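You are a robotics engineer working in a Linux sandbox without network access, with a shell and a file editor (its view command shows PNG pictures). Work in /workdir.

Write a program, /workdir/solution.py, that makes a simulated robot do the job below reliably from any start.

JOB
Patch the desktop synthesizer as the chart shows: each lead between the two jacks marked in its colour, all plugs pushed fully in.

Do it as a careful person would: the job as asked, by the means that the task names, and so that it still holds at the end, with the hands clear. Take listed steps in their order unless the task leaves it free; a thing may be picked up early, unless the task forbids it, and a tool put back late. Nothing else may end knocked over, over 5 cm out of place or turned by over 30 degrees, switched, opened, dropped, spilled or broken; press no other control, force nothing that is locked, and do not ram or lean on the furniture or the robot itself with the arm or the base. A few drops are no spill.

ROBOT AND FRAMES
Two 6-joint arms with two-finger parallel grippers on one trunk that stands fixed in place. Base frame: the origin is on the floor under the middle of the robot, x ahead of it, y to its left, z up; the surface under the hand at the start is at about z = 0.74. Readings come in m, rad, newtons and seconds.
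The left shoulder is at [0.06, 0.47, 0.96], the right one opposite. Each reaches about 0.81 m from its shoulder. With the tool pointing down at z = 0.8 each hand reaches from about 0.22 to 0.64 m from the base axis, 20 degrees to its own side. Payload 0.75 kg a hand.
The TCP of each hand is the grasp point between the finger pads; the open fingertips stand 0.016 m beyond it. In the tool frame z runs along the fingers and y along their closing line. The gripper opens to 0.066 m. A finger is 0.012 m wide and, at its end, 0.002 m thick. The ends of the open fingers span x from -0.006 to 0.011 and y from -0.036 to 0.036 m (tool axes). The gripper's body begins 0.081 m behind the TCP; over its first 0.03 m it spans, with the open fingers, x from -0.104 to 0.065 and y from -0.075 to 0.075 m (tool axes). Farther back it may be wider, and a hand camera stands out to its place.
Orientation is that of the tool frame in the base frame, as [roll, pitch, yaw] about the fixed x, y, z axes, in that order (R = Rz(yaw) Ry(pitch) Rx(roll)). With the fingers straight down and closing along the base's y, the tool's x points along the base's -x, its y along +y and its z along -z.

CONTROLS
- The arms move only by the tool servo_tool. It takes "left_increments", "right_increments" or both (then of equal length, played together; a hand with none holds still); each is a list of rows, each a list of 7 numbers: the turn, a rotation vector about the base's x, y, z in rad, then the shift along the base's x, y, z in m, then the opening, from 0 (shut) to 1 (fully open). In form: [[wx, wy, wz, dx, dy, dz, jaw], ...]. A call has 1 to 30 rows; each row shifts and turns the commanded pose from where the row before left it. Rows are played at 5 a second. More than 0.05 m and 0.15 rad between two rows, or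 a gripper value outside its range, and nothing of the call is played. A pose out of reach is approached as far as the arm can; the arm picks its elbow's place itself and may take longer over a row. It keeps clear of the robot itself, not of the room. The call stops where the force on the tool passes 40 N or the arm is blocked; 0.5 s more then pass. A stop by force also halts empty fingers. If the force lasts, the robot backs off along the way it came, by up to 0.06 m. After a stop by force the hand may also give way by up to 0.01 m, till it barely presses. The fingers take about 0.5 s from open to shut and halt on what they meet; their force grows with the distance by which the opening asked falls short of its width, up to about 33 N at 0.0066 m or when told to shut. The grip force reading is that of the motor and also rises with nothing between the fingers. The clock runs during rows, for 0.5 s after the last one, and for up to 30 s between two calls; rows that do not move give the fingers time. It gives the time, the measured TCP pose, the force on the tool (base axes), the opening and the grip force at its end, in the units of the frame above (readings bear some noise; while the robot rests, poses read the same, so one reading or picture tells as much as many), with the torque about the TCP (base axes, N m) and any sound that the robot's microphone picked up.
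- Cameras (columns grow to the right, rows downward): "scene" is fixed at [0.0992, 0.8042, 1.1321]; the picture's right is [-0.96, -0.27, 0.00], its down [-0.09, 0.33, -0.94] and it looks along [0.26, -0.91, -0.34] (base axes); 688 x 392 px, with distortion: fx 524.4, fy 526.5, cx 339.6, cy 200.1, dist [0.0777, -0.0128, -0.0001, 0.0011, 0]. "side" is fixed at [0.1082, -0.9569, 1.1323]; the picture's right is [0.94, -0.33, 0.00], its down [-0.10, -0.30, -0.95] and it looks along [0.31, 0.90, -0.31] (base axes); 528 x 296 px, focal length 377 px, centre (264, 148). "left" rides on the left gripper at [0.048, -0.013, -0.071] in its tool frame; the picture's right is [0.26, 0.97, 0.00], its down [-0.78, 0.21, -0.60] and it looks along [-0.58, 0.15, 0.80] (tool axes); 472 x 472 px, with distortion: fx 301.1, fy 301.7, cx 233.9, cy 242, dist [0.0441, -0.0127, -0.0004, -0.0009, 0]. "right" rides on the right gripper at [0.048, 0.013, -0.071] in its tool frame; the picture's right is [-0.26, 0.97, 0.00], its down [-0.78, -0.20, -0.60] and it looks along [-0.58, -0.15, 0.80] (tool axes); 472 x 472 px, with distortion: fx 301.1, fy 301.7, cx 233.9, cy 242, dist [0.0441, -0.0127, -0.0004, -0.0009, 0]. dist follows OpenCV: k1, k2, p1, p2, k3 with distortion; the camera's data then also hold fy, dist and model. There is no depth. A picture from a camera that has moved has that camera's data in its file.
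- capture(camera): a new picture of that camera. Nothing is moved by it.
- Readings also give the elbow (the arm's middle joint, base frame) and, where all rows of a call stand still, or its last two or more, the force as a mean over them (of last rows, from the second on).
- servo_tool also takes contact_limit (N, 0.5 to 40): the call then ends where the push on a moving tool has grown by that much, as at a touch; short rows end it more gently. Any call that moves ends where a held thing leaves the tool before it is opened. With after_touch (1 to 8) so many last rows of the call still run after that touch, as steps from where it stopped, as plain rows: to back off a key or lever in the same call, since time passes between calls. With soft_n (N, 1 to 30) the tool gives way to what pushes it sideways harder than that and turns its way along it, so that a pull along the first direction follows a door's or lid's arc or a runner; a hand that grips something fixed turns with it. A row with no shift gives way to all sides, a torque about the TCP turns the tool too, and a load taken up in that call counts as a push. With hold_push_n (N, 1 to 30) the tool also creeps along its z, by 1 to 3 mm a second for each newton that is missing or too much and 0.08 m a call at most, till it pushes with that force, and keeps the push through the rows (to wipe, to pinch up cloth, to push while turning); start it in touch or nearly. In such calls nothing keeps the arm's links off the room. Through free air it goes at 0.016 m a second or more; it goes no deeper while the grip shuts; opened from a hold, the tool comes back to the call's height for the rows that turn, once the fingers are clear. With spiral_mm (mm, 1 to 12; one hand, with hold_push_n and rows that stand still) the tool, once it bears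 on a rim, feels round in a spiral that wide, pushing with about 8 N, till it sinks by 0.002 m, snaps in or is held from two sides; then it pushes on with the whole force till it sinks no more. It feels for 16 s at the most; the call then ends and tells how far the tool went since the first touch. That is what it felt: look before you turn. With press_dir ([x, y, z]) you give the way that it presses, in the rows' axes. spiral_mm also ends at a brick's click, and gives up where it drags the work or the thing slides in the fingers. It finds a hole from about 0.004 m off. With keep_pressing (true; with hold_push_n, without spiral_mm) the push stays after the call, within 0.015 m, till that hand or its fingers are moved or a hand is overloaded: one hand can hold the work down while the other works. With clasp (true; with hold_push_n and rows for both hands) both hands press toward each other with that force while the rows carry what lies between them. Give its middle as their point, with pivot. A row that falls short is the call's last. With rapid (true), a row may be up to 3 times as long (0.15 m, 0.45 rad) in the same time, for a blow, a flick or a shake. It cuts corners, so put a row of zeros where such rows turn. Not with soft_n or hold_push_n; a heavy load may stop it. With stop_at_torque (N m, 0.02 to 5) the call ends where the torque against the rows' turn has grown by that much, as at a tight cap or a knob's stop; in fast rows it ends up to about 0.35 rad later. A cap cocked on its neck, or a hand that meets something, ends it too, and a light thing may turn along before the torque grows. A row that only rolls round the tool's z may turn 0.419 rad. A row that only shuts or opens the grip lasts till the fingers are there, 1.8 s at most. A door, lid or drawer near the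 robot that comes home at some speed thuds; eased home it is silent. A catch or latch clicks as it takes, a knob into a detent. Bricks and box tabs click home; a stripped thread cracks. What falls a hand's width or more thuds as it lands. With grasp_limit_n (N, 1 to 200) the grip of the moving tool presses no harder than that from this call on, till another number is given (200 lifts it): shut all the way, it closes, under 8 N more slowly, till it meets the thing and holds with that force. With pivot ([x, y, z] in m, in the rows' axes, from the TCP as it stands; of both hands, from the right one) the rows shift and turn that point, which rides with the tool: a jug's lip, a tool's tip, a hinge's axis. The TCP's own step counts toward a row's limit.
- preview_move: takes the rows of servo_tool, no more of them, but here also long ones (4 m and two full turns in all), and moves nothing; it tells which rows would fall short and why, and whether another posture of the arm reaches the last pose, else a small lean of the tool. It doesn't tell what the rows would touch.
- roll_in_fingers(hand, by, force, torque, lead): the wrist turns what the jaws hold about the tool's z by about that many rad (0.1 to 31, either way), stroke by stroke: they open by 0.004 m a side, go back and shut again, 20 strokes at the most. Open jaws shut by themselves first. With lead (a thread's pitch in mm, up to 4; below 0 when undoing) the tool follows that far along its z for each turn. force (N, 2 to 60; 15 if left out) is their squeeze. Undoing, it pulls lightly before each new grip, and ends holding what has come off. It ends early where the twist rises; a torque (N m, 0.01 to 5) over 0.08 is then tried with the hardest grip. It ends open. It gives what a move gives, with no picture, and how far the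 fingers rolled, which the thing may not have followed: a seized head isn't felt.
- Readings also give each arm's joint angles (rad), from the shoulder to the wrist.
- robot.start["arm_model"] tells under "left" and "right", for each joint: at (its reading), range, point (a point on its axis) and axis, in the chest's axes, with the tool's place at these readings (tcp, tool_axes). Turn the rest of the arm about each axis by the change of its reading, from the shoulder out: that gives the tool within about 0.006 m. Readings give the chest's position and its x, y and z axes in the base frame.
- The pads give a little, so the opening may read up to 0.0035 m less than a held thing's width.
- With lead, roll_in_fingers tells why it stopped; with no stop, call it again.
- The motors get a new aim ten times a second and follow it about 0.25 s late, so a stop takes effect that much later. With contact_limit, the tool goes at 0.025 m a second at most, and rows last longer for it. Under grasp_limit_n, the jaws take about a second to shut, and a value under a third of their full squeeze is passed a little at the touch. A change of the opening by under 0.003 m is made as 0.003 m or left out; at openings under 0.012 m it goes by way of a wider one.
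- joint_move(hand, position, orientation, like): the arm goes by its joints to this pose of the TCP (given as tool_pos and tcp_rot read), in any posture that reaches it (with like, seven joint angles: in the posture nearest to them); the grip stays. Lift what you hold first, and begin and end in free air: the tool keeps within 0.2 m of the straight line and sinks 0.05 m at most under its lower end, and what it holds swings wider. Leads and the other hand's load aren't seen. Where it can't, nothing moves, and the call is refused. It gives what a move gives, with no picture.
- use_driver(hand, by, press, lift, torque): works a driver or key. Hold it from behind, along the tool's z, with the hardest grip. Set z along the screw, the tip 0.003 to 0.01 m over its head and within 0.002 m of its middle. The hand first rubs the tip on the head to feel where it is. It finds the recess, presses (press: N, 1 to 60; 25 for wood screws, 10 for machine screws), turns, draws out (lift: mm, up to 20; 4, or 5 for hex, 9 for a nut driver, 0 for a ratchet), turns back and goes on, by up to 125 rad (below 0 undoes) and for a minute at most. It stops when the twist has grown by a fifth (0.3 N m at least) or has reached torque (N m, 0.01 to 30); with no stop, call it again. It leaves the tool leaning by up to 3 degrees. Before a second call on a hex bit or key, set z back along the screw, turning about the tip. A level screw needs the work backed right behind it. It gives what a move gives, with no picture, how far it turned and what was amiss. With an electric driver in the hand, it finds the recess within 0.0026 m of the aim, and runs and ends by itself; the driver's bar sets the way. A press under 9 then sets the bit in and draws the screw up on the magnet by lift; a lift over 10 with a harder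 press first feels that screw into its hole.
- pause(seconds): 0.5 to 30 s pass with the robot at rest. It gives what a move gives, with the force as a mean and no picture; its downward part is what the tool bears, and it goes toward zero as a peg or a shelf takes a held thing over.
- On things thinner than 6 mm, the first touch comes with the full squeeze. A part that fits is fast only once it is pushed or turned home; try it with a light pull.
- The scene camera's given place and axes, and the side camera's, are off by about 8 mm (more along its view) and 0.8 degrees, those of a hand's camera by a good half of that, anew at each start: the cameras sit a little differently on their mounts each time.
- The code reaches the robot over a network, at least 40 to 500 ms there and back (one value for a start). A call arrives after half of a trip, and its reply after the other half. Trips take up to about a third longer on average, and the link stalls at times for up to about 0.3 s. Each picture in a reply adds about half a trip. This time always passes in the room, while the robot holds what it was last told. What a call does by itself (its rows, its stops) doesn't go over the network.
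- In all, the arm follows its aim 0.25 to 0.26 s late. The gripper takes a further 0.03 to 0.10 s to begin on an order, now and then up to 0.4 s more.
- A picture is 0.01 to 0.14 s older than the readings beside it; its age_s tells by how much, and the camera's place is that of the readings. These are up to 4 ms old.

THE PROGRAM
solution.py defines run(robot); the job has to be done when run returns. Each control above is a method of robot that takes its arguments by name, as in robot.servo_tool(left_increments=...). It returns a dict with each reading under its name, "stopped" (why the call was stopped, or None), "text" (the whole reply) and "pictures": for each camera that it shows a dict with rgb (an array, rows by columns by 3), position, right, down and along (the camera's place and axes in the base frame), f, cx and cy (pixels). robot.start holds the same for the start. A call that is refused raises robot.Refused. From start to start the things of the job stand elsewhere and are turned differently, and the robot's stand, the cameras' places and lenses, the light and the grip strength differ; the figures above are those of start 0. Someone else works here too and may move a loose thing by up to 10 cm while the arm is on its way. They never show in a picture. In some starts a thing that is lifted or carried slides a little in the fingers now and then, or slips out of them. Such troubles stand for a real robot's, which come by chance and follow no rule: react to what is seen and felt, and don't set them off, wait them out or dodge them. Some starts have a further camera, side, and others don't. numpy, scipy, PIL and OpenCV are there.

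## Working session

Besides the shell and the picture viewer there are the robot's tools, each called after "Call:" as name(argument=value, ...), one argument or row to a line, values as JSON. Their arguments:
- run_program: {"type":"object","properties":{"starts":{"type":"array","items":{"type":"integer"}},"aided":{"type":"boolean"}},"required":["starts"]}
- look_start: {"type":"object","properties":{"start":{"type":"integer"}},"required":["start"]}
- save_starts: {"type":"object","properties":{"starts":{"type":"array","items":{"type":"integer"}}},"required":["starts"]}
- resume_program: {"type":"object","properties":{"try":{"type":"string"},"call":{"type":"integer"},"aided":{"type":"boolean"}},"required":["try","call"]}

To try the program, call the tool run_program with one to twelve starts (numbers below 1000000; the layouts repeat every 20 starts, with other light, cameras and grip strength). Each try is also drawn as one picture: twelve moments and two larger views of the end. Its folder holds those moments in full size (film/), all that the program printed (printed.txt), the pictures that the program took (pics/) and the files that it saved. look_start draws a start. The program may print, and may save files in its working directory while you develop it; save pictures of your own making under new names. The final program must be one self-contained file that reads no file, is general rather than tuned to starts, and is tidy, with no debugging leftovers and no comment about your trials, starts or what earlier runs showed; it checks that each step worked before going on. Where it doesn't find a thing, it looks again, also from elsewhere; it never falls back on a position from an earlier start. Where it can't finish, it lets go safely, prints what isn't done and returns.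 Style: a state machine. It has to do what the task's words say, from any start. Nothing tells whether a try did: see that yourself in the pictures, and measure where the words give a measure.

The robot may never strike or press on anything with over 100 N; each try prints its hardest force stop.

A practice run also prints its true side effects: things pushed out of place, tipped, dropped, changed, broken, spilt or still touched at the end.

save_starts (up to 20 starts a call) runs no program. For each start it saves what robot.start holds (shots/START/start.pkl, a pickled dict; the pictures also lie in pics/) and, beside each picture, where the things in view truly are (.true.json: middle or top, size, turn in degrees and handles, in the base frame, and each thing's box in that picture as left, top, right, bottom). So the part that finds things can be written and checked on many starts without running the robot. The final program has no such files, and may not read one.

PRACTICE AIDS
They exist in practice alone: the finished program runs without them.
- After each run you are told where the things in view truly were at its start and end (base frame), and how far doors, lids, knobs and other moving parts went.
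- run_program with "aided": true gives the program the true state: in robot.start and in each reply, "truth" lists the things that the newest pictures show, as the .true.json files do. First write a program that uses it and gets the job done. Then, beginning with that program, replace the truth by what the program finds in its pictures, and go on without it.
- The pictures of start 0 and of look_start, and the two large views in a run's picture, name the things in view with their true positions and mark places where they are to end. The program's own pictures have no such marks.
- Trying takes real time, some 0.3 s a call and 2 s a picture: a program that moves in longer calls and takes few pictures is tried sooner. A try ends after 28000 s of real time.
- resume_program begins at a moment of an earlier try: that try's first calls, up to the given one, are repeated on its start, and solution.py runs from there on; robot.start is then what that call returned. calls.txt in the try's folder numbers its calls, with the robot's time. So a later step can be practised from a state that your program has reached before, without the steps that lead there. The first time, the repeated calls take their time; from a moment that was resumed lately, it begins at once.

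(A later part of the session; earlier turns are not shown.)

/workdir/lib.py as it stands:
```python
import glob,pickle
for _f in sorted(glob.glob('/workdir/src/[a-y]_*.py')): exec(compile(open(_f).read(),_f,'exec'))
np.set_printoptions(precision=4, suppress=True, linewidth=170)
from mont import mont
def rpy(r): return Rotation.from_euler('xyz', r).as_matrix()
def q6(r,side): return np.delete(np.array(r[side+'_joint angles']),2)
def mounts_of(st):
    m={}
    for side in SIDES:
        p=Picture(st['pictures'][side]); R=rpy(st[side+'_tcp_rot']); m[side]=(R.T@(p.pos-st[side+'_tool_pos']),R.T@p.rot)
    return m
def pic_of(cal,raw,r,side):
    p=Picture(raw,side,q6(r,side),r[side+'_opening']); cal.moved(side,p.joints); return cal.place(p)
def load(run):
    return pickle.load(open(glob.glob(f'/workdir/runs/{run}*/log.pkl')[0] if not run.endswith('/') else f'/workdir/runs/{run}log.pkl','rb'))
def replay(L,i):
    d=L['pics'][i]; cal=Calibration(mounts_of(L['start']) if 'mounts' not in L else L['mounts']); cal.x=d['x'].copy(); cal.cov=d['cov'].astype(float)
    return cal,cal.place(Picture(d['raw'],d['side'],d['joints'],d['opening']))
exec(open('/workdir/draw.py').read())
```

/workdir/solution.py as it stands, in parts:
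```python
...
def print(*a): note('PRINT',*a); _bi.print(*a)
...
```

View /workdir/runs/017_start2/film.png

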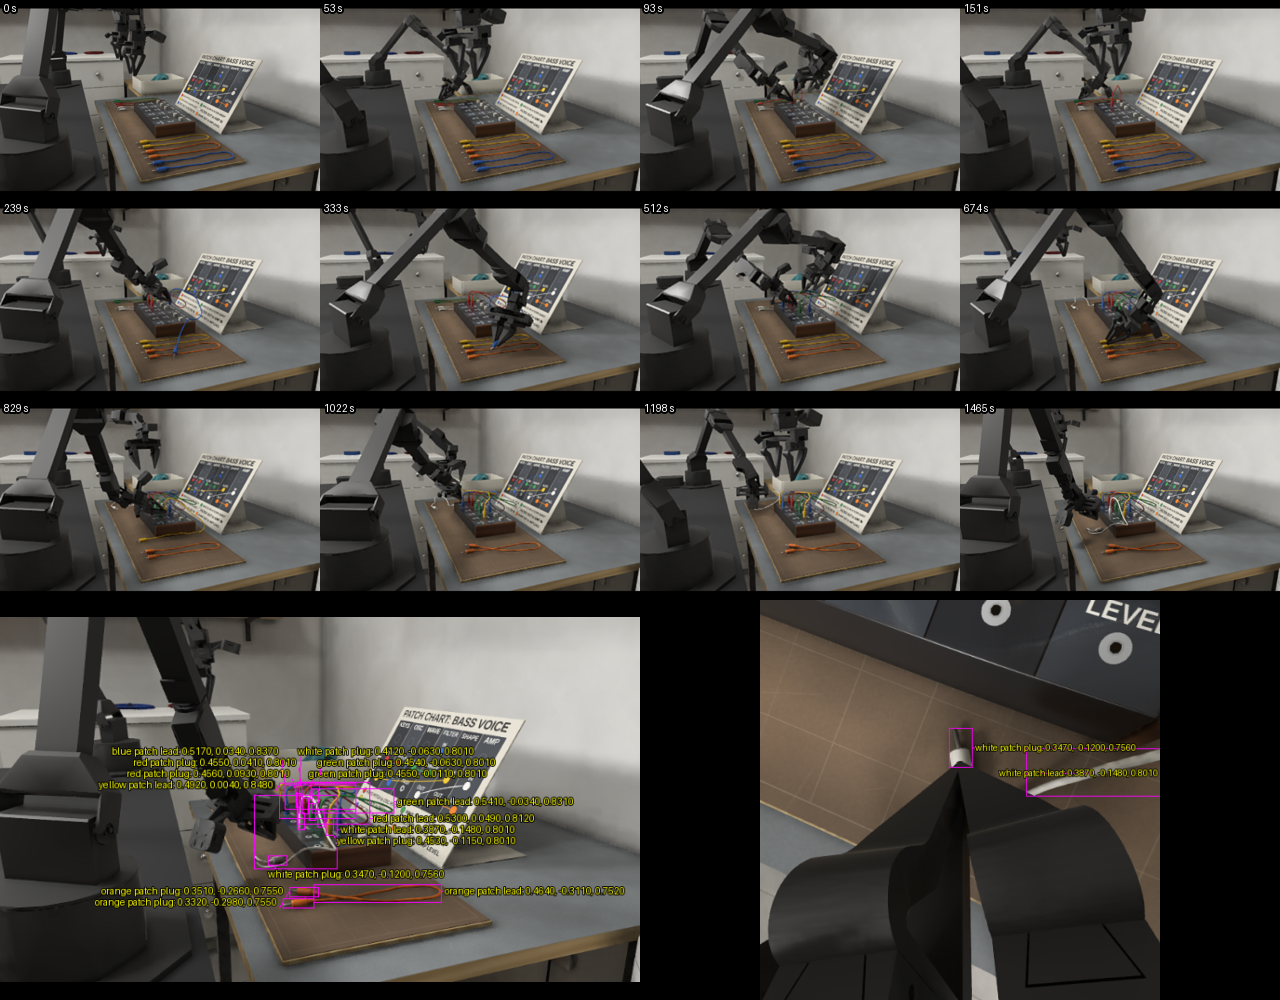

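```bash
cd /workdir; grep -l spiral runs/*/calls.txt; cat t29.py; echo ------; cat t41.py; echo -----; cat t47.py; echo ----; cat recal.py; head -c 1500 runs/017_start2/calls.txt
```

```text
from lib import *
import time,sys
def world(cx,cy):
    st=pickle.load(open('shots/0/start.pkl','rb')); cal=Calibration(mounts_of(st)); cal.x[:2]=cx,cy
    hands={s:Hand(None,s,cal,st) for s in SIDES}
    patch={j:c for c,js in dict(red=[(0,1),(1,1)],yellow=[(0,2),(4,1)],blue=[(1,2),(3,0)],green=[(2,1),(3,1)],white=[(3,2),(5,1)],orange=[(4,2),(5,2)]).items() for j in js}
    lying={c:[Plug(c,cal.from_panel([-0.115,np.sign(y)*(abs(y)+d),LYING_Z-PANEL_Z]),heading(np.pi)) for d in(0,.035)] for c,y in dict(white=.1925,red=.2625,green=.3325,yellow=-.1925,orange=-.2625,blue=-.3325).items()}
    return cal,hands,patch,lying
if __name__=='__main__':
  for cx,cy in ((.345,-.075),(.455,-.13),(.452,-.035),(.5,.03)):
    cal,hands,patch,lying=world(cx,cy); seated={}; print('==',cx,cy); t=time.time()
    while len(seated)<12:
        jack,way=next_plug(hands,patch,seated,lying,lambda j,w:0); c=patch[jack]; plug=lying[c].pop(0)
        h=hands[way.side]; gc,gr=best_grip(h,plug,seated); ex=''
        if gc==np.inf:
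            anchor=lying[c][0].middle if lying[c] else cal.jack([j for j in seated if seated[j]==c][0])
            try:
                g,laid=relay(hands,plug,way.side,anchor,seated,[p for v in lying.values() for p in v]); ex=f'relay {g.side[0]} {g.lean} {g.twist:.0f} {cal.to_panel(laid.middle)[:2].round(2)} {np.degrees(np.arctan2(laid.axis[1],laid.axis[0])):.0f} {grip_cost(h,laid,Grip(way.side,PICK_LEAN,False),seated):.1f}'
            except Trouble as e: ex=str(e)
        pose=upright_pose(HELD_MIDDLE,HELD_AXIS,cal.jack(jack),way.azimuth); W=watch_poses(hands[OTHER[way.side]],pose,h.posture(pose),jack,seated)
        print(f'{c:6s}{jack} {way.side[0]} az{way.azimuth:5.1f} cost {way.cost:.1f} blk {sum(way.blockers[j] for j in seated):.1f} grip {gc:.1f} {gr.twist}',len(W),ex)
        seated[jack]=c
    print(time.time()-t)
------
from lib import *
for run,I in (('r017_start0/',range(8,14)),):
    L=load(run); rays={}
    for i in I:
        cal,P=replay(L,i)
        ax=rot_z(cal.yaw)@rot_y(-CHART_SLOPE); pts=plane_grid(cal.from_panel(CHART_MIDDLE),.2,.32,.001,ax)
        D=find_discs(P,pts)
        for c in COLOURS:
            d=sorted([p for k,p in D if k==c],key=lambda p:p[1])
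            if len(d)==2:
                for n,p in enumerate(d):
                    w=pts[0,0]+p[0]*ax[:,0]+p[1]*ax[:,1]; rays.setdefault((c,n),[]).append((P.pos,unit(w-P.pos)))
    X=[]
    for k,v in rays.items():
        if len(v)<3: continue
        M=[np.eye(3)-np.outer(d,d) for o,d in v]; x=np.linalg.solve(sum(M),sum(m@o for m,(o,d) in zip(M,v))); X.append(cal.to_panel(x)); print(k,len(v),X[-1])
    X=np.array(X); print(np.linalg.svd(X-X.mean(0))[2][2])
cal,P=replay(L,11); pts=plane_grid(cal.from_panel(CHART_MIDDLE),.2,.32,.001,ax)
-----
from lib import *
import time
def unpack(p):
    P=Picture(p[0]); P.__dict__.update(p[1]); return P
res={}; hist=[]; key=None
for run,grasp,c,i,T,a,b in pickle.load(open('v/pairs.pkl','rb')):
    A,B=unpack(a),unpack(b); fr=(A.tool_pos,A.tool_rot); t=time.time(); V=[View(A,fr),View(B,fr,A)]
    if key!=(run,grasp): hist=[]; key=(run,grasp)
    m,a=fit_held_plug(V); s=[v.match(m,a)[0] for v in V]; t=time.time()-t
    hist=hist[-6:]+V; m2,a2=fit_held_plug(hist); s2=[v.match(m2,a2)[0] for v in V]
    f=lambda a:np.degrees(np.arccos(-(A.tool_rot@a[0])[2]))-T['tilt'] if T else np.nan
    res.setdefault((run,grasp,c),[]).append((*s,sum(s)-sum(s2),f(a),f(a2),np.degrees(np.arctan2(a2[0,0],a2[0,2])),(m2[0]-PAD)@a2[0]*1000,(m2[0]-PAD)@np.cross([0,1,0],a2[0])*1000))
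print(t); pickle.dump(res,open('v/res.pkl','wb'))
for k,v in res.items():
    v=np.array(v); print(k,len(v),'A',v[:,0].min().round(),'B',v[:,1].min().round(),v[:,1].mean().round(),'loss',v[:,2].max().round(),'err',np.abs(v[:,3]).max().round(1),np.abs(v[1:,4]).max(initial=0).round(1),'pose',v[min(2,len(v)-1),5:].round(1))
v=np.concatenate(list(res.values()))
for lo in (0,12,17,22,27,35): m=(v[:,1]>=lo)&(v[:,1]<{0:12,27:35,35:99}.get(lo,lo+5)); print(lo,m.sum(),np.nanpercentile(np.abs(v[m,3]),[50,90]).round(1),np.nanpercentile(np.abs(v[m,4]),[50,90]).round(1))
----
# replay a run's calibration with the present source; writes v/RUN/log.pkl-like file runs/RUN/re.pkl
from lib import *
import sys,os
for run in sys.argv[1:]:
    L=pickle.load(open(f'runs/{run}/log.pkl','rb')); cal=Calibration(L['mounts']); k=0; seen=[]
    for c,(n,kw,r) in enumerate(L['calls']):
        if n=='servo_tool':
            side=list(kw)[0].split('_')[0]; q=inverse(side,np.array(r[side+'_tool_pos']),rpy(r[side+'_tcp_rot']))
            if q is not None: cal.moved(side,q)
        while k<len(L['pics']) and L['pics'][k]['call']==c+1:
            d=L['pics'][k]; cal.moved(d['side'],d['joints']); d['x']=cal.x.copy(); d['cov']=cal.cov.astype(np.float32)
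            P=cal.place(Picture(d['raw'],d['side'],d['joints'],d['opening'])); J=state_of(L,k); tag=d['tag']
            if tag=='survey' and k%4==0: seen.append(len(locate_panel(cal,P)))
            elif tag!='pick': seen.append(len(track_panel(cal,P,[j for j in JACKS if j not in J['seated']])))
            if tag=='pick' or (tag=='survey' and k%4==3): measure_fingers(cal,P)
            k+=1
    print(run,cal.x[:4],np.mean(seen),'flex',np.degrees(cal.x[10:16]).round(2),np.degrees(cal.x[34:40]).round(2))
    os.makedirs(f'runs/r{run}',exist_ok=True); pickle.dump(L,open(f'runs/r{run}/log.pkl','wb'))
1 2.9 s servo_tool
2 5.0 s servo_tool
3 5.4 s capture
4 8.7 s servo_tool
5 9.1 s capture
6 12.8 s servo_tool
7 13.1 s capture
8 16.4 s servo_tool
9 16.8 s capture
10 20.2 s servo_tool
11 23.4 s servo_tool
12 23.8 s capture
13 26.8 s servo_tool
14 27.2 s capture
15 31.3 s servo_tool
16 31.6 s capture
17 34.7 s servo_tool
18 35.1 s capture
19 40.9 s servo_tool
20 41.2 s capture
21 46.2 s servo_tool
22 48.8 s servo_tool
23 49.1 s capture
24 53.1 s servo_tool
25 53.5 s capture
26 55.8 s servo_tool
27 57.1 s servo_tool
28 58.4 s servo_tool
29 59.8 s servo_tool
30 61.5 s servo_tool
31 68.3 s servo_tool
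32 70.0 s servo_tool
33 75.2 s servo_tool
34 75.5 s capture
35 76.1 s capture
36 78.8 s servo_tool
37 79.1 s capture
38 79.7 s capture
39 82.0 s servo_tool
40 82.3 s capture
41 82.9 s capture
42 85.2 s servo_tool
43 85.6 s capture
44 86.3 s capture
45 87.8 s servo_tool
46 89.1 s servo_tool
47 90.3 s servo_tool
48 91.6 s servo_tool
49 92.8 s servo_tool
50 94.1 s servo_tool
51 94.4 s capture
52 94.9 s capture
53 96.6 s servo_tool
54 98.1 s servo_tool
55 98.4 s capture
56 99.0 s capture
57 101.3 s servo_tool
58 101.7 s capture
59 102.2 s capture
60 104.5 s servo_tool
61 104.9 s capture
62 105.5 s capture
63 107.8 s servo_tool
64 108.1 s capture
65 108.6 s capture
66 111.1 s servo_tool
67 111.4 s capture
68 112.0 s capture
69 113.5 s servo_tool
70 114.8 s servo_tool
71 116.1 s servo_tool
72 117.4 s servo_tool
73 118.6 s servo_tool
74 119.8 s servo_tool
75 121.1 s servo_tool
76 122.3 s se
```

```bash
cd /workdir; grep -l spiral runs/*/solution.py; python3 - <<'E'
import json,glob
for s in range(20):
    T=json.load(open(sorted(glob.glob(f'shots/{s}/pics/*scene.true.json'))[0]))
    T=T if isinstance(T,list) else T.get('things',T)
    P=[t for t in T if 'plug' in t['name']]
    w=[t['centre'] for t in P if t['name'].startswith('white')]; y=[t['centre'] for t in P if t['name'].startswith('yellow')]
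    import numpy as np
    if len(w)==2 and len(y)==2:
        w=np.mean(w,0); y=np.mean(y,0); c=(w+y)/2; yaw=np.arctan2(-(w-y)[0],(w-y)[1]); print(s,round(c[0]+.118,3),round(c[1],3),round(np.degrees(yaw),1),end=' | ')
    else: print(s,len(w),len(y),end=' | ')
E
grep -n "reach" runs/017_start0/out.txt | head -3 | cut -c1-500
```

```text
runs/009_start2/solution.py
0 0.35 -0.075 1.1 | 1 0.457 -0.024 0.5 | 2 0.454 -0.037 -0.7 | 3 0.399 0.023 0.2 | 4 0.464 -0.021 -0.6 | 5 0.454 -0.032 0.3 | 6 0.461 -0.018 0.3 | 7 0.413 0.021 0.9 | 8 0.444 -0.03 -0.3 | 9 0.444 -0.019 -0.1 | 10 0.453 -0.075 -0.0 | 11 0.458 -0.13 -0.3 | 12 0.353 -0.075 -0.0 | 13 0.505 -0.086 0.6 | 14 0.455 -0.04 1.9 | 15 0.461 0.03 -0.0 | 16 0.46 -0.023 -0.5 | 17 0.453 -0.025 -0.0 | 18 0.453 -0.025 -0.0 | 19 0.453 -0.025 -0.0 | 
```

```bash
cd /workdir; grep -n -B12 -A8 spiral runs/009_start2/solution.py | cut -c1-260 | head -50; tail -c 1500 runs/009_start2/out.txt; python3 - <<'E'
import pickle
L=pickle.load(open('runs/017_start0/log.pkl','rb'))
for n,k,r in L['calls']:
    if 'reach' in r['text']: print(r['text'][:900]); print(r.keys()); break
E
```

```text
844-            if n=='servo_tool': readings.update(r)
845-        class R0: start=L['start']
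846-        cal,H=setup(R0); h=H['left']; h.robot=robot; h.readings=readings
847-        cal.x,cal.cov,h.trail,ml,al=_pk.load(open('/workdir/runs/007_start2/state.pkl','rb')); h.jaw=0
848-        def go(h,pose,**k):
849-            r=h.move(pose,**k); p,R=h.pose(); tip=p+R@(ml+PIN_TIP*al)-cal.jack((0,1))
850-            note('tip',(tip*1000).round(1),'rot',np.degrees(turn_between(pose[1],R)).round(1),'F',h.reading('ft_force'),'q',h.joints,[l for l in r['text'].split('\n') if 'sound' in l or 'click' in l])
851-        def look(h,tag): _TAG[0]=tag; return h.look()
852-        az=-0.5; R=leaning(az,np.pi/2-PICK); jack=cal.jack((0,1))
853-        def over(z): return jack+[0,0,z]-R@(ml+PIN_TIP*al),R
854-        go(h,over(.004),pace=.01)
855-        look(h,'over')
856:        r=h.play([np.zeros(6)]*3,hold_push_n=20,spiral_mm=5,press_dir=[0,0,-1]); note(r['text'])
857-        p,Rr=h.pose(); tip=p+Rr@(ml+PIN_TIP*al)-jack
858-        note('tip',(tip*1000).round(1),'rot',np.degrees(turn_between(R,Rr)).round(1),'F',h.reading('ft_force'))
859-        look(h,'push'); note([(t['centre'],t['tilt']) for t in robot.truth if t['name']=='red patch plug'])
860-    except Exception: note(_tb.format_exc()); print(_tb.format_exc())
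861-    dump(robot,mounts=cal.mounts)
[1 p-1 t41.0] tip [-0.6 -1.   4.2] rot [-0.2 -0.2  0. ] F [ 0.8 -0.8  2.4] q [ 0.8855  0.5153  1.927  -1.9957  0.3347  2.2213] []
[3 p0 t59.4] time: 59.4
left_tool_pos: [0.4418, 0.0954, 0.8277]
left_tcp_rot: [3.058, 0.903, 2.536]
left_ft_force: [-7.4, 6.1, 14.1]
left_mean force: [0.79, -0.31, 9.9]
left_moment: [0.08, -0.11, 0.06]
left_opening: 0.0107
left_finger_force: 32.7
left_joint angles: [0.887, 0.531, 0.0, 1.955, -2.161, 0.365, 2.374]
left_elbow: [0.1881, 0.313, 1.189]
right_tool_pos: [0.2988, -0.3599, 1.0102]
right_tcp_rot: [3.126, 0.016, 3.138]
right_ft_force: [1.8, 1.3, -0.3]
right_mean force: [1.0, 0.63, -0.15]
right_moment: [-0.02, 0.04, 0.02]
right_opening: 0.066
right_finger_force: 0.0
right_joint angles: [0.426, -0.314, 0.0, 2.066, 0.009, 1.37, 0.428]
right_elbow: [0.027, -0.4851, 1.2638]
left joints allow a turn about the tool's z of: [5.411, -0.698]
the left tool went since the first touch: [-0.0033, 0.0019, -0.0025]
chest position: [-0.0001, 0.0001, 0.9601]
chest axes: [[1.0, 0.0, 0.0003], [0.0, 1.0, 0.0], [-0.0003, 0.0, 1.0]]
[3 p0 t59.4] tip [-2.5  1.3 -3.8] rot [-0.5 -1.6 -0.8] F [-7.4  6.1 14.1]
[4 p1 t59.4] [([0.342, 0.27, 0.755], 90), ([0.449, 0.092, 0.814], 9)]
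```

```bash
cd /workdir; grep -h "reach" runs/017_start*/out.txt runs/018_start2/out.txt runs/018_start2/printed.txt| grep -v "can't reach" | head -5 | cut -c1-600; grep -h TEXT runs/017_start*/out.txt | sed 's/^\[[^]]*\]//' | cut -c1-120 | sort | uniq -c | sort -rn | head; grep -h STOP runs/017_start*/out.txt | cut -c1-250 | head -5
```

```text
    323  TEXT ['stops so far: 1, the hardest at 40 N']
     60  TEXT ['stops so far: 2, the hardest at 42 N']
     38  TEXT ['stops so far: 3, the hardest at 42 N']
     27  TEXT ['stops so far: 1, the hardest at 42 N']
     14  TEXT ['heard: snap']
      9  TEXT ['stops so far: 4, the hardest at 42 N']
      3  TEXT ['heard: snap', 'stops so far: 1, the hardest at 40 N']
      1  TEXT ['stops so far: 5, the hardest at 42 N']
[451 p135] STOP stopped in row 1 (right hand): the force on the tool passed its limit at 42 N (the readings are from after the stop); the commanded pose is now the measured one
[496 p153] STOP stopped in row 1 (right hand): the force on the tool passed its limit at 40 N (the readings are from after the stop); the commanded pose is now the measured one
[597 p194] STOP stopped in row 1 (right hand): the force on the tool passed its limit at 40 N (the readings are from after the stop); the commanded pose is now the measured one
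[650 p209] STOP stopped in row 1 (right hand): the force on the tool passed its limit at 40 N (the readings are from after the stop); the commanded pose is now the measured one
[659 p209] STOP stopped in row 1 (right hand): the force on the tool passed its limit at 42 N (the readings are from after the stop); the commanded pose is now the measured one
```

```bash
cd /workdir; python3 - <<'E'
import pickle,glob,collections
for f in glob.glob('runs/*/log.pkl'):
    if '/r0' in f: continue
    try: L=pickle.load(open(f,'rb'))
    except Exception as e: continue
    n0=0
    for c in L['calls']:
        r=c[2]
        if 'text' in r and ('reach' in r['text'] or 'short' in r['text']):
            n0+=1
            if n0==1: print(f,[l for l in r['text'].split('\n') if 'reach' in l or 'short' in l],[k for k in r if not k.startswith(('left_','right_'))], r['stopped'])
P=pickle.load(open('runs/018_start2/prev.pkl','rb')); print(type(P), str(P)[:700])
E
```

```text
Traceback (most recent call last):
  File "<stdin>", line 7, in <module>
TypeError: tuple indices must be integers or slices, not str
```

```bash
cd /workdir; python3 - <<'E'
import pickle,glob,collections
for f in sorted(glob.glob('runs/01*/log.pkl')):
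    L=pickle.load(open(f,'rb'))
    n0=0
    for c in L['calls']:
        r=c[-1]
        if isinstance(r,dict) and 'text' in r and ('reach' in r['text'] or 'short' in r['text']):
            n0+=1
            if n0==1: print(f,[l for l in r['text'].split('\n') if 'reach' in l or 'short' in l],[k for k in r if not k.startswith(('left_','right_'))], r['stopped'])
P=pickle.load(open('runs/018_start2/prev.pkl','rb')); print(type(P), str(P)[:700])
E
```

```text
runs/013_start2/log.pkl ['every row is in reach'] ['stopped', 'text', 'every row is in reach', 'truth'] None
runs/017_start2/log.pkl ['left hand out of reach, approached as far as the arm can: row 1 (row 1: joint 2 at its end (1 is at the shoulder); short by 0.013 m and 0.017 rad)'] ['stopped', 'text', 'time', 'left hand out of reach, approached as far as the arm can', "left joints allow a turn about the tool's z of", 'chest position', 'chest axes'] None
<class 'list'> [('left', (array([ 0.25876432, -0.18159221,  0.805     ]), array([[-0.22528839,  0.95141811,  0.20987786],
       [ 0.69614204,  0.30790189, -0.64852346],
       [-0.68163876,  0.        , -0.73168887]])), np.float64(0.75), -1.2578093274252236, np.float64(0.008544190618172909), 'every row is in reach'), ('right', (array([ 0.25223999, -0.37867833,  0.805     ]), array([[-0.3842386 ,  0.85101627,  0.35795532],
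       [ 0.62267913,  0.52513933, -0.58008567],
       [-0.68163876,  0.        , -0.73168887]])), np.float64(0.75), -1.017917503815203, np.float64(0.0024163921574408), "right hand would fall short: row 7 (row 7: the arm would meet the robot's body; short by 0.014 m and 0.0 rad; no clear
```

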